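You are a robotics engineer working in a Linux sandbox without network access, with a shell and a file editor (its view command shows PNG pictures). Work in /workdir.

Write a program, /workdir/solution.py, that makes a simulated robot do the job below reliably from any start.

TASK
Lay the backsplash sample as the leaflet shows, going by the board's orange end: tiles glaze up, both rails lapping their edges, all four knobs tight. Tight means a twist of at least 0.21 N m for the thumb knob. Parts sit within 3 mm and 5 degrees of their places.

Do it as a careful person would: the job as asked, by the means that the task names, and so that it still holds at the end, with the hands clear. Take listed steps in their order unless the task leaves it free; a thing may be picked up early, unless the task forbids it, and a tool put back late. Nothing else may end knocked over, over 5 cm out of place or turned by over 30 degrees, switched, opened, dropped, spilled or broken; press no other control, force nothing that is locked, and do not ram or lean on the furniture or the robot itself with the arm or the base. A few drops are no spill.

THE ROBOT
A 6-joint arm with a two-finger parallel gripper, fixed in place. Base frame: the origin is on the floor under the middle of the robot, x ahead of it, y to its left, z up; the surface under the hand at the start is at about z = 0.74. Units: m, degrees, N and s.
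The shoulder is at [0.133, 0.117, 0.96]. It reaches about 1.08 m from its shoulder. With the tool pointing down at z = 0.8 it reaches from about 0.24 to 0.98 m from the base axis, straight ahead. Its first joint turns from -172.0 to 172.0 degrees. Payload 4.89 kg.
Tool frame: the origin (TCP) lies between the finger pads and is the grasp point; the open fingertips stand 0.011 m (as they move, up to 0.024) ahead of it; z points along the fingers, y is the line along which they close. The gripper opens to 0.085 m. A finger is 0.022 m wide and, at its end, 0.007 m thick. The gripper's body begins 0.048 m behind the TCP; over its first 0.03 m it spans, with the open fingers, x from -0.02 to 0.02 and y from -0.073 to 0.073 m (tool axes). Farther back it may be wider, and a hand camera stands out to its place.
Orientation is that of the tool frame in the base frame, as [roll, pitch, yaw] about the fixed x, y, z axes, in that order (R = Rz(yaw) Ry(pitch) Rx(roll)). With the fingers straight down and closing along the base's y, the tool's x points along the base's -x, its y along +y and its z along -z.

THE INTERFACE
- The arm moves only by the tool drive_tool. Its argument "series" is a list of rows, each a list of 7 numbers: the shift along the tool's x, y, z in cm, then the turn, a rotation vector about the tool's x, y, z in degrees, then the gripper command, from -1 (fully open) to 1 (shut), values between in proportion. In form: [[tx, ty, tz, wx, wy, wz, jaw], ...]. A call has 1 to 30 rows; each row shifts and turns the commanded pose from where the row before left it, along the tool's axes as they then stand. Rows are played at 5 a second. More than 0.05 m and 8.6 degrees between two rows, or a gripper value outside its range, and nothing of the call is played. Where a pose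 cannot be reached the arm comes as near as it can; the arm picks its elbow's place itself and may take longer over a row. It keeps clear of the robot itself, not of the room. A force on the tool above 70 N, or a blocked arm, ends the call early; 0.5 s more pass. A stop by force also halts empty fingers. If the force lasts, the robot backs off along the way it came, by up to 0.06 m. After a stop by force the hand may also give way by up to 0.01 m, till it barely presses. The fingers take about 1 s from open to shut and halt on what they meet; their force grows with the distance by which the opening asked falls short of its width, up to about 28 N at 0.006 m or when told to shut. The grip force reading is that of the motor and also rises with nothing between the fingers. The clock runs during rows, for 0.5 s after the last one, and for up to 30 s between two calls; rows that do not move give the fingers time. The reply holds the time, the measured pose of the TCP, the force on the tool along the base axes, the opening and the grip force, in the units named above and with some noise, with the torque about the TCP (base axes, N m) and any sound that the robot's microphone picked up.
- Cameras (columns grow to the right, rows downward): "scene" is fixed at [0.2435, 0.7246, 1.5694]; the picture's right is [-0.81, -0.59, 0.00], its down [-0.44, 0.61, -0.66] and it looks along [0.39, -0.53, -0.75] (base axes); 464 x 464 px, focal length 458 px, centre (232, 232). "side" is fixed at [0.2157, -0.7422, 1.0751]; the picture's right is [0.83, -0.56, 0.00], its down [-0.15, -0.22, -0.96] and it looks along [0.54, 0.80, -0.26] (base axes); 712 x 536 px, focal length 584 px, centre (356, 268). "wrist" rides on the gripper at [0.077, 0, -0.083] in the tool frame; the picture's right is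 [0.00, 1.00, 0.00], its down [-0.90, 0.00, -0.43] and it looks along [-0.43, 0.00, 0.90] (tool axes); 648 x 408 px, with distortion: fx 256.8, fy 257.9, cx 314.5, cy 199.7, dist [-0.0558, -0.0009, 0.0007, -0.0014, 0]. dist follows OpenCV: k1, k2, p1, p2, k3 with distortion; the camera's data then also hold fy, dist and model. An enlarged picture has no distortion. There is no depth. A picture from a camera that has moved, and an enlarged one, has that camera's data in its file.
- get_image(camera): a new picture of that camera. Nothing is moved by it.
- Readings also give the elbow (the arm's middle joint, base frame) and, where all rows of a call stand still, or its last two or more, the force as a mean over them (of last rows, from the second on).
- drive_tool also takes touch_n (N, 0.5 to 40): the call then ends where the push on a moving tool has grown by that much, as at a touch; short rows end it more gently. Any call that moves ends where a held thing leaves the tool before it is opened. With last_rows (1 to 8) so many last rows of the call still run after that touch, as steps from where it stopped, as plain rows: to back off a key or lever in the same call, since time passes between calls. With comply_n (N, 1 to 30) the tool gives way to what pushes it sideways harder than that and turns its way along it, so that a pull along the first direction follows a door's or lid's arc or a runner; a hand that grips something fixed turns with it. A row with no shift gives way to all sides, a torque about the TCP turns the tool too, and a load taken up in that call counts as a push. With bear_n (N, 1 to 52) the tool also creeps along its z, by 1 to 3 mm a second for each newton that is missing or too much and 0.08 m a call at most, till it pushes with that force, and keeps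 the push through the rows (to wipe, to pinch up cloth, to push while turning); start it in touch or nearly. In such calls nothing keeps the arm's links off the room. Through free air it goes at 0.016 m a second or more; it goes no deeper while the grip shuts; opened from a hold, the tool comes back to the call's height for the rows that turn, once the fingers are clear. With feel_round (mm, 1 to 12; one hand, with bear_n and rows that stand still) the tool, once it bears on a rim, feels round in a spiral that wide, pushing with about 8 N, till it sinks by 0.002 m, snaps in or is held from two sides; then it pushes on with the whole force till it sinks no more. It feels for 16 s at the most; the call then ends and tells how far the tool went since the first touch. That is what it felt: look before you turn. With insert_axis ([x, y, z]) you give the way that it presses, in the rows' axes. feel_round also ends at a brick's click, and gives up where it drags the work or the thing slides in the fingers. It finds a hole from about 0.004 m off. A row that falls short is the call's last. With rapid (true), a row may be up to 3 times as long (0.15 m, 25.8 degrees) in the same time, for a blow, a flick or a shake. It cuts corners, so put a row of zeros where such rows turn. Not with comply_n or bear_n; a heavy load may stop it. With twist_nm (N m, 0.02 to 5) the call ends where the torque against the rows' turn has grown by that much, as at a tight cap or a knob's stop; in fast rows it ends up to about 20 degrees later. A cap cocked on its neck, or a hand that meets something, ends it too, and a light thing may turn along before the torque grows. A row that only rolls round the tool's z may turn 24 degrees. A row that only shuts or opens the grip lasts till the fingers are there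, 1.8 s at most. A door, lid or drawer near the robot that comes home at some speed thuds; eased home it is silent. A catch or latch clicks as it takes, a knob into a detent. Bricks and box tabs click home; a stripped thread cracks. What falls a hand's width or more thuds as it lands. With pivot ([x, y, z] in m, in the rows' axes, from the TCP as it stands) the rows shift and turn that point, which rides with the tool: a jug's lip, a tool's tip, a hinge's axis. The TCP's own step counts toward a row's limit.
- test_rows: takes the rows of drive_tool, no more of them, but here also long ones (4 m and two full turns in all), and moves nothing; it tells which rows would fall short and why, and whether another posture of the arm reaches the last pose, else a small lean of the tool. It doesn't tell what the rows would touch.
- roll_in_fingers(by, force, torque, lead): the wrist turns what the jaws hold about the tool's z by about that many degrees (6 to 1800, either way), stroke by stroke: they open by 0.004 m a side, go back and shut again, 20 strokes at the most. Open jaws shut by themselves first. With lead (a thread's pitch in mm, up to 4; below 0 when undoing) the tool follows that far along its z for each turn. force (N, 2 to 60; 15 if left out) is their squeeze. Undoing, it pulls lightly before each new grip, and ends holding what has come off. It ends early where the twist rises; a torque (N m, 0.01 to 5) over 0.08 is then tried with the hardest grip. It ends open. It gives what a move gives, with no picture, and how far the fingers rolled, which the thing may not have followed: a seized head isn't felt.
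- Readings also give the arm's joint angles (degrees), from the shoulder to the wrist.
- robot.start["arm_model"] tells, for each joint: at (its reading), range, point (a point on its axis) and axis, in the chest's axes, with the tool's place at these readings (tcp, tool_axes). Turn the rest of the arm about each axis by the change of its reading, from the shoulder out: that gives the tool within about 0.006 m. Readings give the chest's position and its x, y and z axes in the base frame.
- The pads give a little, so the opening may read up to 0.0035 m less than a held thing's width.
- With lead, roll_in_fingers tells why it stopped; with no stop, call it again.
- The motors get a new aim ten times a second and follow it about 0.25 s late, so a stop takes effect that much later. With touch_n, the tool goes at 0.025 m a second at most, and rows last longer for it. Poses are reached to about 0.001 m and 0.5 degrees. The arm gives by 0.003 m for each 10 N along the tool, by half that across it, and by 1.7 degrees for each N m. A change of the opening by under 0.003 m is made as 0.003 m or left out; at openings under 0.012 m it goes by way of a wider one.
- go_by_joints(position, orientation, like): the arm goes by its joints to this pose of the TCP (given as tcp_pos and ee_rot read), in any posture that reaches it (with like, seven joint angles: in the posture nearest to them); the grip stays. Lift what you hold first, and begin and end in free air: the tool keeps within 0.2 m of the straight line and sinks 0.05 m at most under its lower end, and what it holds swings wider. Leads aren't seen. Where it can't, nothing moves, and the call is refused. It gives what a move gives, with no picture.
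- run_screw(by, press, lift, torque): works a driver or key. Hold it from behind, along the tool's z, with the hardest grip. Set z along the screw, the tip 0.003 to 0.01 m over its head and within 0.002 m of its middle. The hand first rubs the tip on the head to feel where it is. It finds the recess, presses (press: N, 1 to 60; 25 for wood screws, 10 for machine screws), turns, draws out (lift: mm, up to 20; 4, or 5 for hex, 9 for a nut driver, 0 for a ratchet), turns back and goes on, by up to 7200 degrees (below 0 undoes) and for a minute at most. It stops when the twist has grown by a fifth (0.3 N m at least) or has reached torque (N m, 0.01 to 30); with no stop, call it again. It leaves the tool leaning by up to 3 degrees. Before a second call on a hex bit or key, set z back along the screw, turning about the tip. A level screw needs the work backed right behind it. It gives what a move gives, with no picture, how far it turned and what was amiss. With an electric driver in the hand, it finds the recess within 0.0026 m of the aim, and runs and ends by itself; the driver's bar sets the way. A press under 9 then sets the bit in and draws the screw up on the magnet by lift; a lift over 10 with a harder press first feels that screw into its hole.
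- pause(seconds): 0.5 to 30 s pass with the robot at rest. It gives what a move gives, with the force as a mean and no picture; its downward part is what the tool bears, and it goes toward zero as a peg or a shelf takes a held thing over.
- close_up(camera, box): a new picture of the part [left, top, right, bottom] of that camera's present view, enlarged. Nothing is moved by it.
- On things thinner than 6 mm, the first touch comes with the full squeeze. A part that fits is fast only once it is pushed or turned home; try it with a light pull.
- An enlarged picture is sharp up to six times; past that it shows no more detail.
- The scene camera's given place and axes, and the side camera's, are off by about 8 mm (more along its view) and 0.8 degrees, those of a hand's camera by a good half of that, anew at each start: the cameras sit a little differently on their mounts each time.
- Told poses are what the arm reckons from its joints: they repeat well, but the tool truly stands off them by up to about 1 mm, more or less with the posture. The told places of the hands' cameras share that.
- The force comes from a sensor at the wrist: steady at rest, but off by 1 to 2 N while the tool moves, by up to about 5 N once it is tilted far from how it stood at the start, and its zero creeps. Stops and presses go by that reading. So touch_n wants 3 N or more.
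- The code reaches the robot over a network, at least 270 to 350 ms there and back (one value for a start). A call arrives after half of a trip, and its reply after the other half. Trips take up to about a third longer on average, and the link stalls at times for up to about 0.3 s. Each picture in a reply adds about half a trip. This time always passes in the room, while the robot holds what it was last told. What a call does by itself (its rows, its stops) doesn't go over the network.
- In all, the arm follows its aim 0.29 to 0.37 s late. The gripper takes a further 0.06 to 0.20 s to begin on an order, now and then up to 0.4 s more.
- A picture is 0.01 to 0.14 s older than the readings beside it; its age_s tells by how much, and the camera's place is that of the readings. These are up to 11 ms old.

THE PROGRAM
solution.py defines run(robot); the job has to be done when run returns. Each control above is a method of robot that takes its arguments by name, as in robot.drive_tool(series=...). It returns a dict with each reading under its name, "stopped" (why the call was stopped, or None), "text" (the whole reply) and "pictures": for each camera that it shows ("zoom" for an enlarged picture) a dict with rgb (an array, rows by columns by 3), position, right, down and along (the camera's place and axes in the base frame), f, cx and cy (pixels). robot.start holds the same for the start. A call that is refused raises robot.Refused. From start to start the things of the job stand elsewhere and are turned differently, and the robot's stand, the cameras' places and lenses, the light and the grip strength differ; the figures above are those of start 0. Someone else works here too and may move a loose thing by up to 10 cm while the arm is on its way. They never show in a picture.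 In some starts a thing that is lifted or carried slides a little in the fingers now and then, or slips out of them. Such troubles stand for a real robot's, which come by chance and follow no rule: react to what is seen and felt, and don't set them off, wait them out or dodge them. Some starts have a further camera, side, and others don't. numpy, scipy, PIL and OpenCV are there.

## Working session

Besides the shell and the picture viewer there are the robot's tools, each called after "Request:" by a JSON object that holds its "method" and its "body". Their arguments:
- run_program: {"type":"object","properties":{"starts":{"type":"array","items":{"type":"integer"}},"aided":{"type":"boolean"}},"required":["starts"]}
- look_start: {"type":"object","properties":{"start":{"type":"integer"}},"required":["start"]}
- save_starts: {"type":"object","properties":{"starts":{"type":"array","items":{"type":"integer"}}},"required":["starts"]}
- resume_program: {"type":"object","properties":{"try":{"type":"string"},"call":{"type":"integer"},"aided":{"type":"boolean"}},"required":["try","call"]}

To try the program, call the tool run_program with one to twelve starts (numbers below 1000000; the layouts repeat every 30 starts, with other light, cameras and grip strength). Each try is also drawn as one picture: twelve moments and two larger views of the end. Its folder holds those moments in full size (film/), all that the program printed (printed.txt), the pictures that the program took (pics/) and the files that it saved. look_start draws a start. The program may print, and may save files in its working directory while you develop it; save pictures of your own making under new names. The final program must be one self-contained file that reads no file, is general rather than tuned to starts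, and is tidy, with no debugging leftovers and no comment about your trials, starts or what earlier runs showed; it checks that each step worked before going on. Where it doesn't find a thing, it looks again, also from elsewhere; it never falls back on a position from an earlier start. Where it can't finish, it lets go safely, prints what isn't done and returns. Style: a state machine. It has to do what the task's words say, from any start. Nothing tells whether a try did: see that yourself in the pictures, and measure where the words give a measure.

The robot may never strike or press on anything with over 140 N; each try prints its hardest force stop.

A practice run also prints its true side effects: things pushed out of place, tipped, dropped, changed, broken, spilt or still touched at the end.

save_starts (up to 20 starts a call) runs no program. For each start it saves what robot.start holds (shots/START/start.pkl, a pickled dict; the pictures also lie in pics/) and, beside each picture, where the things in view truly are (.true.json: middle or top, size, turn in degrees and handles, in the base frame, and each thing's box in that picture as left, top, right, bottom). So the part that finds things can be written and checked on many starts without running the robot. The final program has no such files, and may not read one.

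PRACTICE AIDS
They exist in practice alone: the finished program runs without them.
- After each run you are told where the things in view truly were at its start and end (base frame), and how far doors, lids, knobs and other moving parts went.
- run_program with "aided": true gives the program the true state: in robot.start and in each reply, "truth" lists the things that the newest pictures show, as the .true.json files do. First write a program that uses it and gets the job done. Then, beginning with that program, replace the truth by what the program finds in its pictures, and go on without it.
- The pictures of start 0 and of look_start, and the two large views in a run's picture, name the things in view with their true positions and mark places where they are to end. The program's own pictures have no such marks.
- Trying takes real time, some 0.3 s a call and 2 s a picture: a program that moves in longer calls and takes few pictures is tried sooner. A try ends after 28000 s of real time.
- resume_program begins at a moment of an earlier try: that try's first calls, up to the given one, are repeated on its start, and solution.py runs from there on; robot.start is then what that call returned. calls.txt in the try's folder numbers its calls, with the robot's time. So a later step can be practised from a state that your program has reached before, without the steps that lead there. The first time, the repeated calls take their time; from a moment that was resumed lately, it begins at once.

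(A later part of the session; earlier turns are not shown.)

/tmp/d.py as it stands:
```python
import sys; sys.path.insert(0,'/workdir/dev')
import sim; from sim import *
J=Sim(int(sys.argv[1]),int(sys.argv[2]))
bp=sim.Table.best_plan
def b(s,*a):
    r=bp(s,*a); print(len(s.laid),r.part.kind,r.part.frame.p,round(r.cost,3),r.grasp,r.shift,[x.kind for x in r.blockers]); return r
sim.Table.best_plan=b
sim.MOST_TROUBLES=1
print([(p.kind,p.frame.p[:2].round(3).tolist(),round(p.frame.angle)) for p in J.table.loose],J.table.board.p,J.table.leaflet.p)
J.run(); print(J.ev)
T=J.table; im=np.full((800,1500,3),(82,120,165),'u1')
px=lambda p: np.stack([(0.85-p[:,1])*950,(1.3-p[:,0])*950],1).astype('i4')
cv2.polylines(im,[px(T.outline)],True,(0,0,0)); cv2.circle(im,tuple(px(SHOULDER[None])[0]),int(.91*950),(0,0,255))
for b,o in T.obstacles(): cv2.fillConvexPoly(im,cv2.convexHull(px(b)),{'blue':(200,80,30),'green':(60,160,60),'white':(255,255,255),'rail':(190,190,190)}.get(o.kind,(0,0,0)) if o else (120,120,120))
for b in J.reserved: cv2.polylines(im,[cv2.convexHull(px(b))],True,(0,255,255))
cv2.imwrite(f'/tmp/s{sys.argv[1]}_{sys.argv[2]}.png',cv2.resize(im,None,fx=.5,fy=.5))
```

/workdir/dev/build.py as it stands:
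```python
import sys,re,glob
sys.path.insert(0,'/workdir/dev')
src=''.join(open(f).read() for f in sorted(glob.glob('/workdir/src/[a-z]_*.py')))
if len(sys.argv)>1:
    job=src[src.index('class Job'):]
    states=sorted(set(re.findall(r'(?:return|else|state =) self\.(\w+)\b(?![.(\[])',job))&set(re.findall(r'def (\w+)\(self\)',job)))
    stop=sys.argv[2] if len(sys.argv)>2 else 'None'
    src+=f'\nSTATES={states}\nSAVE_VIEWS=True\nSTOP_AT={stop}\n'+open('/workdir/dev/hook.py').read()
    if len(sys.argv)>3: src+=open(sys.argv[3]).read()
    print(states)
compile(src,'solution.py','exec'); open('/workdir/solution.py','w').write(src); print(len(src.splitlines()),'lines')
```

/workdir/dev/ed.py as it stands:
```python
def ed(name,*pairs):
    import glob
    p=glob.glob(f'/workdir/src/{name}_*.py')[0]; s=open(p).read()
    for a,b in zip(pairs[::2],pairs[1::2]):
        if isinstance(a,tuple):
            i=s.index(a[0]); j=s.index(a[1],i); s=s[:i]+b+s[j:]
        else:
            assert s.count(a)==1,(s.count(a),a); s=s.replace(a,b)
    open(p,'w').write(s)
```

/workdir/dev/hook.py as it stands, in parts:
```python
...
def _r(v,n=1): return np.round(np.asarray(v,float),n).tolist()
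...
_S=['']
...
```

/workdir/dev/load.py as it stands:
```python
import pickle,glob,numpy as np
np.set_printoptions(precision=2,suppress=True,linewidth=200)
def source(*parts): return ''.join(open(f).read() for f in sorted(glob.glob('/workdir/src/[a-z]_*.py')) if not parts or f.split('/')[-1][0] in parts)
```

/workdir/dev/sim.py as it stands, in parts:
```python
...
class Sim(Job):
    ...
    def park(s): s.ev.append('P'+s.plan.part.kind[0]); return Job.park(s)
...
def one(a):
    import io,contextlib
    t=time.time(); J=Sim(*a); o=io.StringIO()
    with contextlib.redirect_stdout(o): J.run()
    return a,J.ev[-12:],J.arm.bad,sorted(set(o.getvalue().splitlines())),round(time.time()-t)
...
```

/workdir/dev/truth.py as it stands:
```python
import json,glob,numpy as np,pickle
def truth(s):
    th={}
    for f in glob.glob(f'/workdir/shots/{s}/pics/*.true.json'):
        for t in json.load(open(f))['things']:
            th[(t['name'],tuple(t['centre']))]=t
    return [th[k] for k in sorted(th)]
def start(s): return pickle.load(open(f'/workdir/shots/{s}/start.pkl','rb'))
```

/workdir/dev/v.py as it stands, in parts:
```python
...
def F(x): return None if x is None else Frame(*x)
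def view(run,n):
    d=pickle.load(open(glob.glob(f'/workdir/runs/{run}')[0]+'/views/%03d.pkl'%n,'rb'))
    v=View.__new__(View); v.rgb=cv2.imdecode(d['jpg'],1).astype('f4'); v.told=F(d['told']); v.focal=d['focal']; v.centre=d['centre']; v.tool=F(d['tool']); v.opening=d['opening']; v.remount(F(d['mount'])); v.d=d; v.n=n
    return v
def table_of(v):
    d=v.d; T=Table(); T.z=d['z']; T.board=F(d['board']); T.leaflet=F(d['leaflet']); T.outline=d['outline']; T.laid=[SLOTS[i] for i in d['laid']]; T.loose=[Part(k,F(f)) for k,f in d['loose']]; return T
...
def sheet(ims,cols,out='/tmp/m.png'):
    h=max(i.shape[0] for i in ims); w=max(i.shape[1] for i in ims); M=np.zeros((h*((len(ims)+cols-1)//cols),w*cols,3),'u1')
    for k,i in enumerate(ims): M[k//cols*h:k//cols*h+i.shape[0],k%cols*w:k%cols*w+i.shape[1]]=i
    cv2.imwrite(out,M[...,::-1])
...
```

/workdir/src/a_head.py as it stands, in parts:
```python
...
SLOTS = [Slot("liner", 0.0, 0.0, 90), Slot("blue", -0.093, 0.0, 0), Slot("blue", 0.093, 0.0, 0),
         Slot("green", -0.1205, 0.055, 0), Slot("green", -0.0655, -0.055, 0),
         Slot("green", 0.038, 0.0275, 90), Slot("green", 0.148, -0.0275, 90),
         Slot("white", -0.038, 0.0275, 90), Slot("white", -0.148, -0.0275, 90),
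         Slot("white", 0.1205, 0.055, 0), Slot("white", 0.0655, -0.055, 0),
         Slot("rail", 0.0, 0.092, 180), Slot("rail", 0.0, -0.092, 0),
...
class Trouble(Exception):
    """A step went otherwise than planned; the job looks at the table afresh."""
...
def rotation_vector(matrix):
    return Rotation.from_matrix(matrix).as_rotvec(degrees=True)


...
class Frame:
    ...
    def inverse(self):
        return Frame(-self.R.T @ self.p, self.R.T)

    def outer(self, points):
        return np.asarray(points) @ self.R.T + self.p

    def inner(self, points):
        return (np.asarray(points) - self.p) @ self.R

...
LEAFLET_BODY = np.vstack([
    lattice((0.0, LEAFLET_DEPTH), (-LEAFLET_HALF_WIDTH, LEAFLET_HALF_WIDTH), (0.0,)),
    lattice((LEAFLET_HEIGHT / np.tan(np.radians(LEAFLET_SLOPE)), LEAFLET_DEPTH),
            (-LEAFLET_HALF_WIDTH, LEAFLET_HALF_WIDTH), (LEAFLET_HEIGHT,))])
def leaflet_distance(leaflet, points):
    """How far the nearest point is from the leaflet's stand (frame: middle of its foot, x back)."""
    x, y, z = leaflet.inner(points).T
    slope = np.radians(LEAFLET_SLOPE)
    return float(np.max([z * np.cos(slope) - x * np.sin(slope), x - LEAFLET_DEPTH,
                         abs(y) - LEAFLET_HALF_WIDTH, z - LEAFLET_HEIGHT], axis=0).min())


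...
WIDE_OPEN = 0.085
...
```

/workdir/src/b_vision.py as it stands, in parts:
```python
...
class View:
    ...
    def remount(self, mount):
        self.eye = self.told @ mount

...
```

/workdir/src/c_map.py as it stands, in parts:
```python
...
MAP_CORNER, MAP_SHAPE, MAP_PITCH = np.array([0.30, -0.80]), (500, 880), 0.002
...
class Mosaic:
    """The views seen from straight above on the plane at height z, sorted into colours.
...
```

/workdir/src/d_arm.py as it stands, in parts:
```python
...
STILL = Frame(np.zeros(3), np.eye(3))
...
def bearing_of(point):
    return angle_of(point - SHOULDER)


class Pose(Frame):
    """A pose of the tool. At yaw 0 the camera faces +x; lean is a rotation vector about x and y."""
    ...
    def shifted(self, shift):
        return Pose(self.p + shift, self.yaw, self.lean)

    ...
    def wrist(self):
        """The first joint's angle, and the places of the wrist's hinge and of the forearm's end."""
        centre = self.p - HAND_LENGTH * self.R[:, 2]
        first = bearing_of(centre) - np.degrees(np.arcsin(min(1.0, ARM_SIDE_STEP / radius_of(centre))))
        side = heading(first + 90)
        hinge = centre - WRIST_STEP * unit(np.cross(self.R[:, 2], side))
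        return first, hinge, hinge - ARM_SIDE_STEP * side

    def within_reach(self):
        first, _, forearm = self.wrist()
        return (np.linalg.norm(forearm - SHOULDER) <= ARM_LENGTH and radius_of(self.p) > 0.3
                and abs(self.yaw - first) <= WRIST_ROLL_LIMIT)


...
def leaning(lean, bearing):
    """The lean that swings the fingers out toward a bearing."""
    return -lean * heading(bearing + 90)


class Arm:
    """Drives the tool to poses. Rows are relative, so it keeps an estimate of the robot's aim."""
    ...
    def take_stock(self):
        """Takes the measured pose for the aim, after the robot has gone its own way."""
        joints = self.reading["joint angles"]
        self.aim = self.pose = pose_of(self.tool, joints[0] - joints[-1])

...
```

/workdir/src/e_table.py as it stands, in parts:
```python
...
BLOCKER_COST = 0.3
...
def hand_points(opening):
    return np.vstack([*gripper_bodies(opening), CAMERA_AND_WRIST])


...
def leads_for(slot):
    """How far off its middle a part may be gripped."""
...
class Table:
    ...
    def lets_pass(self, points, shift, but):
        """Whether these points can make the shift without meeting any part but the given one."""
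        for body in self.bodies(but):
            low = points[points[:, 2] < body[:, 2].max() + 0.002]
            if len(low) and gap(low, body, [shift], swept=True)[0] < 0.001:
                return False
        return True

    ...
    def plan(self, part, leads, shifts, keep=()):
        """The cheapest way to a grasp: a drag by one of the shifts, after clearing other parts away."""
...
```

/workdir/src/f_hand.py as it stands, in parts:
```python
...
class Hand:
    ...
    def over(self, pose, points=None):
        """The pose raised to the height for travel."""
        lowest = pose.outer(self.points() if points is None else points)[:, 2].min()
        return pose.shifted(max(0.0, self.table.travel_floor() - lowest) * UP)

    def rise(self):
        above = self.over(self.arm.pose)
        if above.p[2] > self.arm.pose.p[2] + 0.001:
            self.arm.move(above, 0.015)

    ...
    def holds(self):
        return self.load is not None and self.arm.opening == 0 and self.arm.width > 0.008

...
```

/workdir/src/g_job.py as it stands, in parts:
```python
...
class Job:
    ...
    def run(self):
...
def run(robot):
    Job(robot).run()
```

View /tmp/m.png

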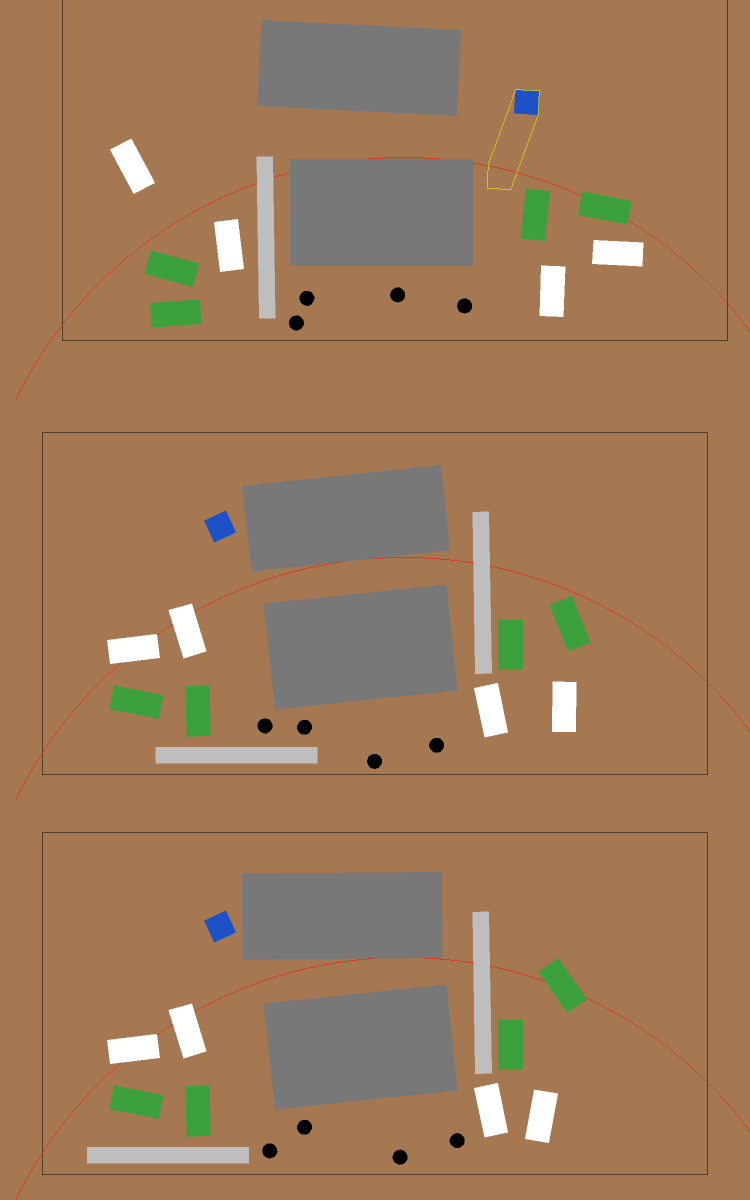

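```bash
cd /workdir && cat > /tmp/d2.py <<'E'
import sys; sys.path.insert(0,'/workdir/dev')
import sim; from sim import *
sim.MOST_TROUBLES=0
for seed in (6,8):
  J=Sim(0,seed); J.run(); T=J.table; part=J.plan.part; shift=J.plan.shift
  print(T.leaflet.inner(part.frame.p),T.leaflet.p,T.leaflet.angle)
  points,bearing=hand_points(0.),bearing_of(part.frame.p); out=[]
  for lean,swing,roll in itertools.product((12,20,28,35,42,48,55),range(-80,81,20),(0,45,-45,90,-90,-160,150)):
    for spot in ([0,0,0],[.015,0,0],[-.015,0,0],[0,.015,0],[0,-.015,0]):
        pose=Pose(np.zeros(3),bearing+swing+roll,leaning(lean,bearing+swing)); hand=pose.outer(points)
        pose=pose.shifted(part.frame.outer(spot)-hand[hand[:,2]<hand[:,2].min()+.0005].mean(axis=0))
        if pose.within_reach() and J.hand.over(pose,points).within_reach():
            out.append((round(min(leaflet_distance(T.leaflet,p.outer(points)) for p in (pose,J.hand.over(pose,points))),3),round(leaflet_distance(T.leaflet,np.array(pose.wrist()[1:]))-.065,3),lean,swing,roll,spot,T.lets_pass(pose.outer(points),shift,part),T.lets_pass(pose.outer(points),shift/4,part)))
  for o in sorted(out,reverse=True)[:10]: print(o)
  print([o for o in sorted(out,reverse=True) if o[5]==[0,0,0]][:6])
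E
python /tmp/d2.py
```

```text
drag: the fingertips can't get at the blue part
[0.1  0.27 0.01] [0.96 0.11 0.74] 6.106962256041492
(0.028, 0.107, 48, -20, -90, [0.015, 0, 0], True, True)
(0.028, 0.102, 55, -20, -90, [0.015, 0, 0], True, True)
(0.027, 0.113, 55, -20, -90, [0, 0.015, 0], True, True)
(0.02, 0.118, 48, -20, -90, [0, 0.015, 0], True, True)
(0.018, 0.1, 55, -20, -90, [0, 0, 0], True, True)
(0.014, 0.119, 42, -20, -90, [0, 0.015, 0], True, True)
(0.014, 0.117, 42, -20, -45, [0, 0.015, 0], True, True)
(0.014, 0.105, 48, -20, -90, [0, 0, 0], True, True)
(0.013, 0.116, 55, 0, -90, [0, 0.015, 0], True, True)
(0.01, 0.098, 55, -20, -90, [-0.015, 0, 0], True, True)
[(0.018, 0.1, 55, -20, -90, [0, 0, 0], True, True), (0.014, 0.105, 48, -20, -90, [0, 0, 0], True, True), (0.0, 0.103, 55, 0, -90, [0, 0, 0], True, True), (-0.001, 0.1, 55, -20, 90, [0, 0, 0], True, True), (-0.002, 0.108, 48, 0, -90, [0, 0, 0], True, True), (-0.005, 0.108, 42, 0, -90, [0, 0, 0], True, True)]
drag: the fingertips can't get at the blue part
[0.07 0.26 0.01] [0.97 0.13 0.74] 0.5076665150025921
(0.04, 0.119, 55, -20, -90, [0.015, 0, 0], True, True)
(0.037, 0.124, 48, -20, -90, [0.015, 0, 0], True, True)
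(0.026, 0.121, 48, -20, -90, [0, 0, 0], True, True)
(0.026, 0.116, 55, -20, -90, [0, 0, 0], True, True)
(0.023, 0.119, 55, -20, 90, [0.015, 0, 0], True, True)
(0.021, 0.134, 42, -20, -90, [0, 0.015, 0], True, True)
(0.021, 0.133, 48, -20, 90, [0, 0.015, 0], True, True)
(0.021, 0.133, 48, -20, -90, [0, 0.015, 0], True, True)
(0.021, 0.128, 55, -20, 90, [0, 0.015, 0], True, True)
(0.021, 0.128, 55, -20, -90, [0, 0.015, 0], True, True)
[(0.026, 0.121, 48, -20, -90, [0, 0, 0], True, True), (0.026, 0.116, 55, -20, -90, [0, 0, 0], True, True), (0.018, 0.116, 55, -20, 90, [0, 0, 0], True, True), (0.011, 0.121, 48, -20, 90, [0, 0, 0], True, True), (0.009, 0.115, 55, -20, 150, [0, 0, 0], True, True), (0.007, 0.119, 42, 0, -90, [0, 0, 0], True, True)]
```

```bash
cd /workdir && cat > /tmp/e3.py <<'E'
import sys; sys.path.insert(0,'/workdir/dev')
from ed import ed
ed('f','''        stances = [(0, 0, roll) for roll in (along, 0, 90, -90)] + list(itertools.product(
            (12, 20, 28, 35, 42, 48), (0, 20, -20, 40, -40), (0, -160, 150)))
''','''        stances = [(0, 0, roll) for roll in (along, 0, 90, -90)]
        for rolls in ((0, -160, 150), (90, -90)):
            stances += itertools.product((12, 20, 28, 35, 42, 48), (0, 20, -20, 40, -40), rolls)
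''',
'''        """Sets the load down on the nearest free spot of the table."""''','''        """Sets the load down on a free spot of the table. Tells whether there was one."""''',
'''            return self.rise()
        raise Trouble("the table has no free spot")
''','''            self.rise()
            return True
        return False
''')
ed('e','''        price = np.array([np.inf if owner is None or owner in keep else BLOCKER_COST for _, owner in others])
''','''        price = np.array([np.inf if owner is None or owner in keep
                          else BLOCKER_COST * (1.5 if owner.kind == "rail" else 1) for _, owner in others])
''')
ed('g','''        table, keep, self.reserved = self.table, [], []
''','''        table, self.reserved = self.table, []
        keep = [part for part in table.loose if (self.slot, part.kind) in self.no_room]
''','''ANY_LEADS[parts[0].kind] if strays else leads_for(self.slot))''','''ANY_LEADS[parts[0].kind] if strays else leads_for(self.slot), keep)''',
'''        self.hand.park(self.reserved)
        return self.choose
''','''        if not self.hand.park(self.reserved):
            self.no_room.add((self.slot, self.plan.part.kind))
            raise Trouble(f"the table has no room for the {self.plan.part.kind} part")
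        return self.choose
''','''        self.slot, self.plan, self.reserved = SLOTS[0], None, []
''','''        self.slot, self.plan, self.reserved, self.no_room = SLOTS[0], None, [], set()
''','''        if self.hand.holds():
            self.hand.park()
''','''        if self.hand.holds() and not self.hand.park():
            return self.give_up
''')
E
python /tmp/e3.py; for a in "6 2" "6 8" "0 6" "0 8" "19 0" "1 0"; do python /tmp/d.py $a | tail -1; done
```

```text
['pull', 'db', 'Pg', 'db', 'dw', 'OK']
['pull', 'db', 'Pg', 'db', 'dw', 'OK']
['Pr', 'db', 'dg', 'OK']
['Pr', 'db', 'dg', 'OK']
['pull', 'db', 'Pr', 'Pw', 'db', 'dw', 'OK']
['Pw', 'db', 'Pr', 'db', 'OK']
```

```bash
cd /workdir && cat > dev/x_drop.py <<'E'

_rng=np.random.default_rng(); _dropped=set(); _follow=Arm.follow
DROP_P=dict(liner=1,blue=.7,green=.5,white=.5,rail=.7,knob=1)
def _f(arm,poses,touch=None,pressing=False):
    J=_J[0]
    if _S[0]=='align' and J.hand.load is not None and touch is None and len(poses)>6 and J.slot not in _dropped:
        _dropped.add(J.slot)
        if _rng.random()<DROP_P[J.slot.kind]:
            k=int(_rng.integers(3,len(poses))); ps=poses[:k+3]
            steps=[a.inverse()@b for a,b in zip([arm.aim,*ps],ps)]+[STILL]*4
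            op=float(np.clip(1-2*(arm.width+.012)/WIDE_OPEN,-1,1))
            rows=[[*(100*s.p).tolist(),*rotation_vector(s.R).tolist(),1. if i<k else op] for i,s in enumerate(steps)]
            for i in range(0,len(rows),30): arm.reading=arm.robot.drive_tool(series=rows[i:i+30])
            arm.take_stock(); arm.opening=arm.width; J.hand.load=None
            raise Trouble('DEVDROP %s at %s'%(J.slot.kind,_r(poses[k].p,3)))
    return _follow(arm,poses,touch,pressing)
Arm.follow=_f
E
python dev/build.py dev "lambda J: J.troubles[J.slot]>=6" dev/x_drop.py
```

```text
['align', 'calibrate', 'check', 'check_knob', 'choose', 'drag', 'find_board', 'finish', 'give_up', 'inspect', 'lower', 'make_plan', 'map_parts', 'measure_board', 'park', 'pick', 'pull_board', 'recover', 'review', 'survey', 'thread', 'turn_knob']
1690 lines
```

Request:
{"method": "run_program", "body": {"starts": [92,94,98,100,101,103]}}

```text
start 92: the program ran to its end; ended at 2960 s after 1410 calls; force stops 0; side effects: splash rail is still touched; picture: runs/015_start92/film.png
truly, at the start (base frame, m): tile sample board middle [0.816, 0.045, 0.764], turned -88.0 degrees; black liner tile middle [0.636, 0.051, 0.746], turned -24.0 degrees; blue square tile middle [1.007, 0.42, 0.746], turned -38.0 degrees; green long tile middle [0.66, 0.37, 0.746], turned -78.0 degrees; green long tile middle [0.618, 0.548, 0.746], turned 101.0 degrees; white long tile middle [0.798, 0.368, 0.746], turned 2.0 degrees; white long tile middle [0.81, 0.558, 0.746], turned -92.0 degrees; blue square tile middle [0.941, -0.283, 0.746], turned 50.0 degrees; white long tile middle [0.632, -0.271, 0.746], turned -10.0 degrees; white long tile middle [0.658, -0.401, 0.746], turned 107.0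 degrees; green long tile middle [0.76, -0.295, 0.746], turned -1.0 degrees; green long tile middle [0.794, -0.436, 0.746], turned 35.0 degrees; edge rail middle [0.771, 0.276, 0.748], turned 180.0 degrees; edge rail middle [0.74, -0.196, 0.748], turned 1.0 degrees; thumb knob middle [0.646, 0.218, 0.748], turned -93.0 degrees; thumb knob middle [0.588, 0.199, 0.748], turned -7.0 degrees
truly, at the end (base frame, m): tile sample board middle [0.816, 0.045, 0.764], turned -88.0 degrees; black liner tile middle [0.816, 0.034, 0.766], turned -88.0 degrees; blue square tile middle [0.82, -0.058, 0.766], turned -178.0 degrees; green long tile middle [0.759, 0.098, 0.766], turned -88.0 degrees; green long tile middle [0.867, 0.157, 0.766], turned -88.0 degrees; white long tile middle [0.842, 0.075, 0.766], turned 2.0 degrees; white long tile middle [0.764, -0.032, 0.766], turned 92.0 degrees; blue square tile middle [0.812, 0.128, 0.766], turned 92.0 degrees; white long tile middle [0.876, -0.084, 0.766], turned -88.0 degrees; white long tile middle [0.783, 0.181, 0.766], turned -178.0 degrees; green long tile middle [0.793, -0.114, 0.766], turned 2.0 degrees; green long tile middle [0.845, -0.002, 0.766], turned 2.0 degrees; edge rail middle [0.729, 0.274, 0.759], turned -153.0 degrees; edge rail middle [0.908, 0.037, 0.768], turned 92.0 degrees; thumb knob middle [0.647, 0.216, 0.749], turned -95.0 degrees; thumb knob middle [0.588, 0.199, 0.748], turned -7.0 degrees
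align: DEVDROP liner at [0.726, 0.043, 0.826]
make_plan: no way shows to get at the liner part
make_plan: no liner part shows
align: DEVDROP blue at [0.836, 0.39, 0.823]
align: stopped in row 14: the held thing left the tool; the commanded pose is now the measured one
align: DEVDROP green at [0.83, -0.029, 0.823]
align: the green part has slid in the fingers
align: the green part has slid in the fingers
align: DEVDROP green at [0.609, 0.084, 0.823]
align: stopped in row 17: the held thing left the tool; the commanded pose is now the measured one
align: DEVDROP green at [0.788, -0.108, 0.823]
align: DEVDROP white at [0.824, 0.043, 0.823]
align: stopped in row 19: the held thing left the tool; the commanded pose is now the measured one
align: DEVDROP white at [0.7, 0.023, 0.823]
align: DEVDROP rail at [0.729, 0.178, 0.829]
check: the fingertips can't get at the liner part
pick: the rail part isn't in the fingers as it should be
pick: the rail part isn't in the fingers as it should be
pick: the rail part isn't in the fingers as it should be
drag: the rail part doesn't lie as it seemed to
drag: the rail part doesn't lie as it seemed to
dev stop

start 94: the program ran to its end; ended at 2376 s after 1059 calls; force stops 0; side effects: splash knob is still touched; picture: runs/015_start94/film.png
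truly, at the start (base frame, m): tile sample board middle [0.818, 0.062, 0.764], turned -94.0 degrees; black liner tile middle [0.657, 0.081, 0.746], turned -4.0 degrees; blue square tile middle [0.94, 0.473, 0.746], turned 38.0 degrees; green long tile middle [0.638, 0.368, 0.746], turned -13.0 degrees; green long tile middle [0.622, 0.488, 0.746], turned -31.0 degrees; white long tile middle [0.828, 0.377, 0.746], turned 20.0 degrees; white long tile middle [0.818, 0.508, 0.746], turned 90.0 degrees; blue square tile middle [0.959, -0.318, 0.746], turned 1.0 degrees; white long tile middle [0.635, -0.296, 0.746], turned 1.0 degrees; white long tile middle [0.671, -0.41, 0.746], turned -63.0 degrees; green long tile middle [0.822, -0.288, 0.746], turned 10.0 degrees; green long tile middle [0.81, -0.401, 0.746], turned -56.0 degrees; edge rail middle [0.74, 0.298, 0.748], turned 179.0 degrees; edge rail middle [0.734, -0.205, 0.748], turned -3.0 degrees; thumb knob middle [0.644, 0.196, 0.748], turned -121.0 degrees; thumb knob middle [0.54, 0.089, 0.748], turned -150.0 degrees
truly, at the end (base frame, m): tile sample board middle [0.817, 0.062, 0.764], turned -94.0 degrees; black liner tile middle [0.816, 0.051, 0.766], turned -94.0 degrees; blue square tile middle [0.811, -0.041, 0.766], turned -4.0 degrees; green long tile middle [0.779, -0.094, 0.766], turned -4.0 degrees; green long tile middle [0.841, 0.011, 0.766], turned -4.0 degrees; white long tile middle [0.799, 0.201, 0.766], turned -4.0 degrees; white long tile middle [0.863, -0.072, 0.766], turned -94.0 degrees; blue square tile middle [0.823, 0.143, 0.766], turned 86.0 degrees; white long tile middle [0.758, -0.01, 0.766], turned 86.0 degrees; white long tile middle [0.846, 0.088, 0.766], turned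 -3.0 degrees; green long tile middle [0.766, 0.12, 0.766], turned 86.0 degrees; green long tile middle [0.88, 0.169, 0.766], turned -93.0 degrees; edge rail middle [0.725, 0.057, 0.768], turned -93.0 degrees; edge rail middle [0.909, 0.045, 0.768], turned 86.0 degrees; thumb knob middle [0.728, 0.188, 0.785], turned -143.0 degrees; thumb knob middle [0.54, 0.089, 0.748], turned -150.0 degrees
align: DEVDROP liner at [0.687, 0.075, 0.826]
align: DEVDROP blue at [0.884, -0.346, 0.823]
align: DEVDROP green at [0.835, 0.022, 0.823]
align: DEVDROP white at [0.724, -0.136, 0.824]
align: DEVDROP knob at [0.651, -0.119, 0.827]
pick: the fingers land on something at the knob part
pick: the fingers land on something at the knob part
pick: the fingers land on something at the knob part
pick: the fingers land on something at the knob part
pick: the fingers land on something at the knob part
pick: the fingers land on something at the knob part
pick: the fingers land on something at the knob part
pick: the fingers land on something at the knob part
dev stop

start 98: the program ran to its end; ended at 408 s after 175 calls; force stops 0; side effects: none; picture: runs/015_start98/film.png
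truly, at the start (base frame, m): tile sample board middle [0.723, 0.192, 0.764], turned -90.0 degrees; black liner tile middle [0.548, 0.259, 0.746], turned 2.0 degrees; blue square tile middle [0.917, 0.608, 0.746], turned 51.0 degrees; green long tile middle [0.523, 0.55, 0.746], turned 11.0 degrees; green long tile middle [0.512, 0.679, 0.746], turned -120.0 degrees; white long tile middle [0.685, 0.517, 0.746], turned -12.0 degrees; white long tile middle [0.696, 0.635, 0.746], turned 106.0 degrees; blue square tile middle [0.916, -0.076, 0.746], turned 13.0 degrees; white long tile middle [0.552, -0.127, 0.746], turned 4.0 degrees; white long tile middle [0.518, -0.23, 0.746], turned 59.0 degrees; green long tile middle [0.726, -0.141, 0.746], turned 3.0 degrees; green long tile middle [0.78, -0.256, 0.746], turned 15.0 degrees; edge rail middle [0.655, 0.444, 0.748], turned 180.0 degrees; edge rail middle [0.646, -0.047, 0.748], turned 1.0 degrees; thumb knob middle [0.541, 0.383, 0.748], turned -68.0 degrees; thumb knob middle [0.505, 0.231, 0.748], turned 179.0 degrees
truly, at the end (base frame, m): tile sample board middle [0.723, 0.192, 0.764], turned -90.0 degrees; black liner tile middle [0.599, 0.235, 0.77], turned -19.0 degrees; blue square tile middle [0.917, 0.608, 0.746], turned 51.0 degrees; green long tile middle [0.523, 0.55, 0.746], turned 11.0 degrees; green long tile middle [0.512, 0.679, 0.746], turned -120.0 degrees; white long tile middle [0.685, 0.517, 0.746], turned -12.0 degrees; white long tile middle [0.696, 0.635, 0.746], turned 106.0 degrees; blue square tile middle [0.916, -0.076, 0.746], turned 13.0 degrees; white long tile middle [0.552, -0.127, 0.746], turned 4.0 degrees; white long tile middle [0.518, -0.23, 0.746], turned 59.0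 degrees; green long tile middle [0.726, -0.141, 0.746], turned 3.0 degrees; green long tile middle [0.78, -0.256, 0.746], turned 15.0 degrees; edge rail middle [0.655, 0.444, 0.748], turned 180.0 degrees; edge rail middle [0.646, -0.047, 0.748], turned 1.0 degrees; thumb knob middle [0.541, 0.383, 0.748], turned -68.0 degrees; thumb knob middle [0.505, 0.231, 0.748], turned 179.0 degrees
align: DEVDROP liner at [0.621, 0.227, 0.826]
inspect: the liner part isn't where it was seen
inspect: the liner part isn't where it was seen
inspect: the liner part isn't where it was seen
make_plan: no liner part shows
make_plan: no liner part shows
dev stop

start 100: the program ran to its end; ended at 3576 s after 1467 calls; force stops 0; side effects: none; picture: runs/015_start100/film.png
truly, at the start (base frame, m): tile sample board middle [0.745, -0.003, 0.764], turned -94.0 degrees; black liner tile middle [0.505, 0.035, 0.746], turned 6.0 degrees; blue square tile middle [0.928, 0.388, 0.746], turned 117.0 degrees; green long tile middle [0.572, 0.327, 0.746], turned 3.0 degrees; green long tile middle [0.586, 0.455, 0.746], turned -4.0 degrees; white long tile middle [0.755, 0.347, 0.746], turned -8.0 degrees; white long tile middle [0.775, 0.462, 0.746], turned 87.0 degrees; blue square tile middle [0.866, -0.418, 0.746], turned -5.0 degrees; white long tile middle [0.565, -0.374, 0.746], turned -83.0 degrees; white long tile middle [0.575, -0.543, 0.746], turned -90.0 degrees; green long tile middle [0.704, -0.335, 0.746], turned 14.0 degrees; green long tile middle [0.702, -0.553, 0.746], turned -38.0 degrees; edge rail middle [0.708, 0.253, 0.748], turned -176.0 degrees; edge rail middle [0.704, -0.247, 0.748], turned 2.0 degrees; thumb knob middle [0.531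, 0.167, 0.748], turned 170.0 degrees; thumb knob middle [0.585, 0.023, 0.748], turned -97.0 degrees
truly, at the end (base frame, m): tile sample board middle [0.744, -0.003, 0.764], turned -94.0 degrees; black liner tile middle [0.744, -0.012, 0.766], turned 86.0 degrees; blue square tile middle [0.738, -0.106, 0.766], turned 87.0 degrees; green long tile middle [0.693, 0.056, 0.766], turned 86.0 degrees; green long tile middle [0.706, -0.159, 0.766], turned -4.0 degrees; white long tile middle [0.773, 0.023, 0.766], turned -4.0 degrees; white long tile middle [0.791, -0.137, 0.766], turned 87.0 degrees; blue square tile middle [0.75, 0.079, 0.766], turned -4.0 degrees; white long tile middle [0.685, -0.075, 0.766], turned -93.0 degrees; white long tile middle [0.726, 0.137, 0.766], turned -4.0 degrees; green long tile middle [0.768, -0.053, 0.766], turned -3.0 degrees; green long tile middle [0.807, 0.103, 0.766], turned -94.0 degrees; edge rail middle [0.835, -0.019, 0.768], turned 86.0 degrees; edge rail middle [0.652, -0.007, 0.768], turned -94.0 degrees; thumb knob middle [0.655, 0.123, 0.785], turned 4.0 degrees; thumb knob middle [0.783, -0.116, 0.781], turned -104.0 degrees
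pick: the liner part is no longer in its place
make_plan: no way shows to get at the liner part
align: DEVDROP liner at [0.53, -0.024, 0.827]
align: DEVDROP blue at [0.776, -0.026, 0.823]
align: DEVDROP blue at [0.816, 0.136, 0.823]
align: the green part has slid in the fingers
align: DEVDROP green at [0.756, -0.111, 0.823]
align: DEVDROP white at [0.769, 0.127, 0.823]
align: DEVDROP white at [0.777, -0.142, 0.823]
align: something is in the way under the hand
align: the white part has slid in the fingers
align: DEVDROP white at [0.684, -0.084, 0.823]
align: DEVDROP rail at [0.686, 0.227, 0.829]
align: DEVDROP rail at [0.665, -0.248, 0.822]
align: DEVDROP knob at [0.61, -0.002, 0.827]
align: DEVDROP knob at [0.581, -0.069, 0.814]
align: DEVDROP knob at [0.615, -0.012, 0.833]
align: DEVDROP knob at [0.804, -0.129, 0.833]
inspect: the knob part isn't where it was seen
make_plan: no knob part shows
make_plan: no knob part shows
drag: the fingertips can't get at the knob part
make_plan: no knob part shows
dev stop

start 101: the program ran to its end; ended at 382 s after 159 calls; force stops 0; side effects: none; picture: runs/015_start101/film.png
truly, at the start (base frame, m): tile sample board middle [0.723, 0.097, 0.764], turned -90.0 degrees; black liner tile middle [0.476, 0.101, 0.746], turned -2.0 degrees; blue square tile middle [0.921, 0.451, 0.746], turned 118.0 degrees; green long tile middle [0.558, 0.412, 0.746], turned 172.0 degrees; green long tile middle [0.545, 0.561, 0.746], turned 1.0 degrees; white long tile middle [0.669, 0.434, 0.746], turned 93.0 degrees; white long tile middle [0.684, 0.572, 0.746], turned 26.0 degrees; blue square tile middle [0.854, -0.194, 0.746], turned -9.0 degrees; white long tile middle [0.595, -0.25, 0.746], turned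 0.0 degrees; white long tile middle [0.569, -0.368, 0.746], turned 8.0 degrees; green long tile middle [0.742, -0.253, 0.746], turned 171.0 degrees; green long tile middle [0.785, -0.387, 0.746], turned 35.0 degrees; edge rail middle [0.659, 0.344, 0.748], turned -180.0 degrees; edge rail middle [0.629, -0.146, 0.748], turned -4.0 degrees; thumb knob middle [0.562, 0.158, 0.748], turned -104.0 degrees; thumb knob middle [0.536, 0.287, 0.748], turned 106.0 degrees
truly, at the end (base frame, m): tile sample board middle [0.723, 0.097, 0.764], turned -90.0 degrees; black liner tile middle [0.476, 0.101, 0.746], turned -2.0 degrees; blue square tile middle [0.921, 0.451, 0.746], turned 118.0 degrees; green long tile middle [0.558, 0.412, 0.746], turned 172.0 degrees; green long tile middle [0.545, 0.561, 0.746], turned 1.0 degrees; white long tile middle [0.669, 0.434, 0.746], turned 93.0 degrees; white long tile middle [0.684, 0.572, 0.746], turned 26.0 degrees; blue square tile middle [0.854, -0.194, 0.746], turned -9.0 degrees; white long tile middle [0.595, -0.25, 0.746], turned 0.0 degrees; white long tile middle [0.569, -0.368, 0.746], turned 8.0 degrees; green long tile middle [0.742, -0.253, 0.746], turned 171.0 degrees; green long tile middle [0.785, -0.387, 0.746], turned 35.0 degrees; edge rail middle [0.659, 0.344, 0.748], turned -180.0 degrees; edge rail middle [0.629, -0.146, 0.748], turned -4.0 degrees; thumb knob middle [0.562, 0.158, 0.748], turned -104.0 degrees; thumb knob middle [0.536, 0.287, 0.748], turned 106.0 degrees
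make_plan: no liner part shows
inspect: the liner part isn't where it was seen
make_plan: no liner part shows
make_plan: no liner part shows
make_plan: no way shows to get at the liner part
make_plan: no liner part shows
dev stop

start 103: the program ran to its end; ended at 415 s after 170 calls; force stops 0; side effects: none; picture: runs/015_start103/film.png
truly, at the start (base frame, m): tile sample board middle [0.714, 0.144, 0.764], turned -83.0 degrees; black liner tile middle [0.533, 0.149, 0.746], turned 3.0 degrees; blue square tile middle [0.845, 0.602, 0.746], turned -56.0 degrees; green long tile middle [0.527, 0.472, 0.746], turned 9.0 degrees; green long tile middle [0.545, 0.567, 0.746], turned 178.0 degrees; white long tile middle [0.7, 0.482, 0.746], turned 18.0 degrees; white long tile middle [0.743, 0.645, 0.746], turned 80.0 degrees; blue square tile middle [0.872, -0.177, 0.746], turned 144.0 degrees; white long tile middle [0.556, -0.189, 0.746], turned -2.0 degrees; white long tile middle [0.581, -0.339, 0.746], turned -161.0 degrees; green long tile middle [0.682, -0.194, 0.746], turned 6.0 degrees; green long tile middle [0.723, -0.343, 0.746], turned 134.0 degrees; edge rail middle [0.626, 0.402, 0.748], turned -179.0 degrees; edge rail middle [0.638, -0.104, 0.748], turned 3.0 degrees; thumb knob middle [0.521, 0.324, 0.748], turned 3.0 degrees; thumb knob middle [0.507, 0.275, 0.748], turned -91.0 degrees
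truly, at the end (base frame, m): tile sample board middle [0.714, 0.144, 0.764], turned -83.0 degrees; black liner tile middle [0.574, 0.139, 0.748], turned -81.0 degrees; blue square tile middle [0.845, 0.602, 0.746], turned -56.0 degrees; green long tile middle [0.527, 0.472, 0.746], turned 9.0 degrees; green long tile middle [0.545, 0.567, 0.746], turned 178.0 degrees; white long tile middle [0.7, 0.482, 0.746], turned 18.0 degrees; white long tile middle [0.743, 0.645, 0.746], turned 80.0 degrees; blue square tile middle [0.872, -0.177, 0.746], turned 144.0 degrees; white long tile middle [0.556, -0.189, 0.746], turned -2.0 degrees; white long tile middle [0.581, -0.339, 0.746], turned -161.0 degrees; green long tile middle [0.682, -0.194, 0.746], turned 6.0 degrees; green long tile middle [0.723, -0.343, 0.746], turned 134.0 degrees; edge rail middle [0.626, 0.402, 0.748], turned -179.0 degrees; edge rail middle [0.638, -0.104, 0.748], turned 3.0 degrees; thumb knob middle [0.521, 0.324, 0.748], turned 3.0 degrees; thumb knob middle [0.507, 0.275, 0.748], turned -91.0 degrees
align: DEVDROP liner at [0.6, 0.145, 0.826]
make_plan: no way shows to get at the liner part
make_plan: no liner part shows
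make_plan: no liner part shows
make_plan: no way shows to get at the liner part
make_plan: no liner part shows
dev stop
```

```bash
cd /workdir && cat dev/t10.py; for s in 101 103 98; do echo == $s; grep -v "settle\|choose\|^ *[0-9.]* \(survey\|find_board\|measure_board\|recover\|map_parts\)\|fit board" runs/015_start$s/log.txt | sed -E "s/\('(white|green|blue|rail)', \[[^]]*\], -?[0-9]+\),? ?//g" | cut -c1-300 | head -32; done
```

```text
import sys; sys.path.insert(0,'dev')
from v import *
run=sys.argv[1]; n0=int(sys.argv[2]); vs=[view(run,n) for n in range(n0,n0+8)]
M=Mosaic(vs,float(sys.argv[3]) if len(sys.argv)>3 else .74); print(M.find_leaflet(), M.find_board())
im=np.clip(M.colour,0,255).astype('u1')[::-1,::-1]; w=np.repeat((M.like['white']*255).astype('u1')[::-1,::-1,None],3,2)
sheet([im,w],2)
== 101
   29.5     cpu 4.3
   29.5 calibrate 0 liner call 17
   55.8     mount sup 0.99 [0.7221, 0.0864, 0.76] -90.21 [2.0, 0.8, 2.2] [0.54, 0.11, 0.08]
   69.3     feel 0.1 xy [0.2, 0.0] F [0.1, -0.3, 0.0] T [0.05, -0.01, -0.02]
   69.3     mount sup 0.99 [0.7221, 0.0864, 0.7601] -90.21 [2.0, 0.8, 2.1] [0.54, 0.11, 0.08]
   69.3     cpu 3.7
   69.3     loose [('knob', [0.562, 0.158, 0.757], 0), ('knob', [0.538, 0.05, 0.757], 0), ('knob', [0.536, 0.286, 0.757], 0), ('knob', [0.53, -0.078, 0.757], 0), ('liner', [0.762, 0.764, 0.768], 6)] leaflet [0.936, 0.068, 0.74] 3 z 0.7401
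   69.3     cpu 4.7
   69.3 make_plan 0 liner call 31
   69.3 inspect 0 liner call 31
   85.8     fit best liner v [13] sup 0.82 d [-1.49, -13.29, -0.0] [-0.0, 0.0, -6.44] at [0.762, 0.7506, 0.7681] -0.2
   95.4     fit best liner v [13, 14, 15] sup 0.49 d [-1.22, 1.87, -4.17] [-3.03, -0.27, -6.44] at [0.7606, 0.7657, 0.7639] -0.2
   95.4 make_plan 0 liner call 39
   95.4 TROUBLE make_plan no liner part shows w 0.0848
  143.0     loose [('knob', [0.562, 0.158, 0.757], 0), ('knob', [0.538, 0.048, 0.757], 0), ('knob', [0.53, -0.076, 0.757], 0), ('knob', [0.536, 0.288, 0.757], 0), ('liner', [0.758, -0.582, 0.753], 177)] leaflet [0.936, 0.068, 0.74] 3 z 0.7401
  143.0 make_plan 0 liner call 61
  143.0     plan liner [0.758, -0.582, 0.753] 0.002 (180, 0.0, 0.006) None []
  143.0 inspect 0 liner call 61
  150.4     fit best liner v [26] sup 0.44 d [6.32, -13.49, -0.0] [-0.0, -0.0, 3.39] at [0.7525, -0.5682, 0.7531] 180.0
  160.1     fit best liner v [26, 27, 28] sup 0.44 d [-9.28, 8.81, -17.23] [-0.95, 2.34, 3.27] at [0.7667, -0.5914, 0.7359] 179.8
  160.1 TROUBLE inspect the liner part isn't where it was seen w 0.0848
  204.6     loose [('knob', [0.562, 0.158, 0.757], 0), ('knob', [0.53, -0.078, 0.757], 0), ('knob', [0.536, 0.052, 0.757], 0), ('knob', [0.536, 0.286, 0.757], 0)] leaflet [0.936, 0.068, 0.74] 3 z 0.7401
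  204.6     cpu 5.8
  204.6 make_plan 0 liner call 88
  204.6 TROUBLE make_plan no liner part shows w 0.0848
  254.2     loose [('knob', [0.562, 0.16, 0.757], 0), ('knob', [0.536, 0.05, 0.757], 0), ('knob', [0.536, 0.286, 0.757], 0), ('knob', [0.53, -0.076, 0.757], 0)] leaflet [0.936, 0.068, 0.74] 3 z 0.7401
  254.2     cpu 6.2
  254.2 make_plan 0 liner call 109
  254.2 TROUBLE make_plan no liner part shows w 0.0848
  303.3     loose [('knob', [0.562, 0.16, 0.757], 0), ('knob', [0.538, 0.05, 0.757], 0), ('knob', [0.53, -0.076, 0.757], 0), ('knob', [0.536, 0.288, 0.757], 0), ('liner', [0.68, 0.762, 0.768], 2)] leaflet [0.936, 0.068, 0.74] 3 z 0.7401
  303.3     cpu 5.3
  303.3 make_plan 0 liner call 130
== 103
   29.5     cpu 4.3
   29.5 calibrate 0 liner call 17
   56.1     mount sup 0.99 [0.7142, 0.1356, 0.76] -82.42 [-3.3, -1.6, 5.2] [-0.14, -0.07, -0.19]
   69.5     feel -0.3 xy [-0.4, 0.2] F [-0.2, 0.3, 0.4] T [-0.05, -0.02, 0.01]
   69.5     mount sup 0.99 [0.7142, 0.1356, 0.7597] -82.42 [-3.3, -1.7, 5.5] [-0.14, -0.07, -0.19]
   69.5     cpu 3.7
   69.5     loose [('knob', [0.524, 0.032, 0.757], 0), ('knob', [0.506, 0.276, 0.757], 0), ('liner', [0.532, 0.148, 0.753], 94), ('knob', [0.52, 0.326, 0.757], 0), ('knob', [0.494, -0.034, 0.757], 0)] leaflet [0.912, 0.184, 0.74] 3 z 0.7397
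   69.5 make_plan 0 liner call 31
   69.5     plan liner [0.532, 0.148, 0.753] 0.004 (0, 0.0, 0.006) None []
   69.5 inspect 0 liner call 31
   81.3     fit best liner v [13] sup 0.99 d [2.02, -0.64, 0.0] [0.0, -0.0, -0.42] at [0.5325, 0.1501, 0.7527] 93.3
   81.3     fit knob v [13] sup 0.98 d [1.29, 0.39, -0.0] [0.0, 0.0, 0.0] at [0.5253, 0.0324, 0.7567] 0.0
   81.3     fit knob v [13] sup 0.94 d [0.35, 0.21, -0.0] [-0.0, 0.0, 0.0] at [0.5064, 0.2762, 0.7567] 0.0
   81.3 make_plan 0 liner call 35
   81.3     plan liner [0.533, 0.15, 0.753] 0.004 (0, 0.0, 0.006) None []
   81.3 pick 0 liner call 35
   87.8     fit liner v [14] sup 1.00 d [0.29, 0.46, 0.0] [0.0, -0.0, -0.01] at [0.532, 0.1503, 0.7527] 93.3
   94.8     picked liner Grasp(turn=0, lead=0.0, depth=0.006) w 0.016 [-0.0, 0.0, 18.5]
   94.8 align 0 liner call 41
   99.0 TROUBLE align DEVDROP liner at [0.6, 0.145, 0.826] w 0.0284
  144.7     loose [('knob', [0.526, 0.032, 0.757], 0), ('knob', [0.506, 0.276, 0.757], 0), ('knob', [0.52, 0.326, 0.757], 0), ('knob', [0.492, -0.032, 0.757], 0), ('liner', [0.678, 0.812, 0.768], 3)] leaflet [0.912, 0.184, 0.74] 3 z 0.7397
  144.7     cpu 4.1
  144.7 make_plan 0 liner call 64
  144.7 inspect 0 liner call 64
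  155.8     fit best liner v [25] sup 0.44 d [-1.08, -0.87, -0.0] [-0.0, -0.0, 6.57] at [0.677, 0.8111, 0.7677] 9.7
  165.4     fit best liner v [25, 26, 27] sup 0.89 d [25.13, 13.17, -24.19] [-52.49, 1.45, -2.78] at [0.7024, 0.8265, 0.7435] 0.1
  165.4 make_plan 0 liner call 70
  165.4 TROUBLE make_plan no way shows to get at the liner part w 0.0852
  215.3     loose [('knob', [0.526, 0.034, 0.757], 0), ('knob', [0.492, -0.034, 0.757], 0), ('knob', [0.506, 0.276, 0.757], 0), ('knob', [0.52, 0.326, 0.757], 0)] leaflet [0.912, 0.184, 0.74] 3 z 0.7397
  215.3     cpu 5.9
  215.3 make_plan 0 liner call 92
  215.3 TROUBLE make_plan no liner part shows w 0.0852
== 98
   31.7     cpu 4.3
   31.7 calibrate 0 liner call 17
   58.5     mount sup 0.99 [0.7222, 0.1821, 0.76] -89.58 [-0.2, -2.2, 11.8] [0.24, 0.3, 0.46]
   72.1     feel -0.2 xy [0.1, -0.4] F [0.2, 0.5, 0.5] T [-0.05, -0.01, 0.0]
   72.1     mount sup 0.99 [0.7222, 0.1821, 0.7598] -89.58 [-0.2, -2.3, 11.9] [0.24, 0.3, 0.46]
   72.1     cpu 3.6
   72.1     loose [('knob', [0.52, 0.122, 0.757], 0), ('knob', [0.524, 0.012, 0.757], 0), ('liner', [0.548, 0.258, 0.753], 92), ('knob', [0.504, 0.23, 0.757], 0), ('knob', [0.54, 0.384, 0.757], 0)] leaflet [0.928, 0.216, 0.74] -7 z 0.7398
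   72.1 make_plan 0 liner call 31
   72.1     plan liner [0.548, 0.258, 0.753] 0.003 (0, 0.0, 0.006) None []
   72.1 inspect 0 liner call 31
   83.9     fit best liner v [13] sup 0.99 d [1.66, 0.61, 0.0] [0.0, -0.0, -0.15] at [0.5473, 0.2596, 0.7528] 92.0
   83.9     fit knob v [13] sup 0.93 d [0.15, 1.55, 0.0] [0.0, -0.0, 0.0] at [0.5042, 0.2315, 0.7568] 0.0
   83.9     fit knob v [13] sup 0.96 d [0.98, -0.69, -0.0] [-0.0, -0.0, 0.0] at [0.541, 0.3833, 0.7568] 0.0
   83.9 make_plan 0 liner call 35
   83.9     plan liner [0.547, 0.26, 0.753] 0.003 (0, 0.0, 0.006) None []
   83.9 pick 0 liner call 35
   89.9     fit liner v [14] sup 1.00 d [-0.1, 0.33, 0.0] [-0.0, -0.0, -0.05] at [0.547, 0.2595, 0.7528] 92.0
  100.2     picked liner Grasp(turn=0, lead=0.0, depth=0.006) w 0.0159 [-0.0, 0.0, 17.8]
  100.2 align 0 liner call 43
  104.6 TROUBLE align DEVDROP liner at [0.621, 0.227, 0.826] w 0.0281
  150.3     loose [('knob', [0.502, 0.234, 0.757], 0), ('knob', [0.52, 0.12, 0.757], 0), ('knob', [0.524, 0.012, 0.757], 0), ('knob', [0.54, 0.384, 0.757], 0), ('liner', [0.602, 0.24, 0.753], 70)] leaflet [0.928, 0.216, 0.74] -7 z 0.7398
  150.3 make_plan 0 liner call 66
  150.3     plan liner [0.602, 0.24, 0.753] 0.130 (0, 0.012, 0.006) [-25.0, -68.0, 0.0] []
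  150.3 inspect 0 liner call 66
  156.2     fit best liner v [25] sup 0.53 d [-3.46, 4.82, -0.0] [-0.0, 0.0, 3.0] at [0.5963, 0.2384, 0.7528] 73.3
  166.0     fit best liner v [25, 26, 27] sup 0.64 d [-3.66, 6.82, 4.12] [-5.09, -2.86, 3.69] at [0.5943, 0.2389, 0.7569] 74.1
  166.0 TROUBLE inspect the liner part isn't where it was seen w 0.0853
  211.6     loose [('knob', [0.524, 0.014, 0.757], 0), ('knob', [0.504, 0.232, 0.757], 0), ('knob', [0.54, 0.384, 0.757], 0), ('knob', [0.522, 0.122, 0.757], 0), ('liner', [0.604, 0.232, 0.753], 64)] leaflet [0.928, 0.216, 0.74] -7 z 0.7398
  211.6 make_plan 0 liner call 93
  211.6     plan liner [0.604, 0.232, 0.753] 0.130 (0, 0.012, 0.006) [-25.0, -68.0, 0.0] []
  211.6 inspect 0 liner call 93
  217.4     fit best liner v [38] sup 0.66 d [3.48, -1.27, 0.0] [0.0, -0.0, 1.1] at [0.6067, 0.2346, 0.7528] 65.2
```

```bash
cd /workdir && cat > dev/t14.py <<'E'
# t14.py run:firstview[:rise] ... crop of the mosaic around the board, with the dark layer
import sys; sys.path.insert(0,'/workdir/dev')
from v import *
ims=[]
for a in sys.argv[1:]:
    run,n0,*r=a.split(':'); n0=int(n0); vs=[view(run,n) for n in range(n0,n0+8)]
    nx=view(run,n0+13) if n0==0 else vs[0]; T=table_of(nx)
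    for v in vs: v.remount(F(nx.d['mount']))
    M=Mosaic(vs,T.z+.011+(float(r[0]) if r else 0),[T.leaflet.outer(LEAFLET_BODY)])
    im=np.clip(M.colour,0,255).astype('u1'); w=np.repeat((M.like['liner']*255).astype('u1')[...,None],3,2)
    cv2.polylines(w,[np.rint((T.outline-MAP_CORNER)/MAP_PITCH)[:,::-1].astype('i4')],True,(255,0,0))
    c=np.rint((T.board.p[:2]-MAP_CORNER)/MAP_PITCH).astype(int)
    for i in (im,w): ims.append(cv2.resize(i[max(0,c[0]-160):c[0]+80,c[1]-160:c[1]+160][::-1,::-1],None,fx=2,fy=2,interpolation=cv2.INTER_CUBIC))
sheet(ims,2)
E
python dev/t14.py 015_start101:0 015_start103:15 015_start98:15
```

```text
(no output)
```

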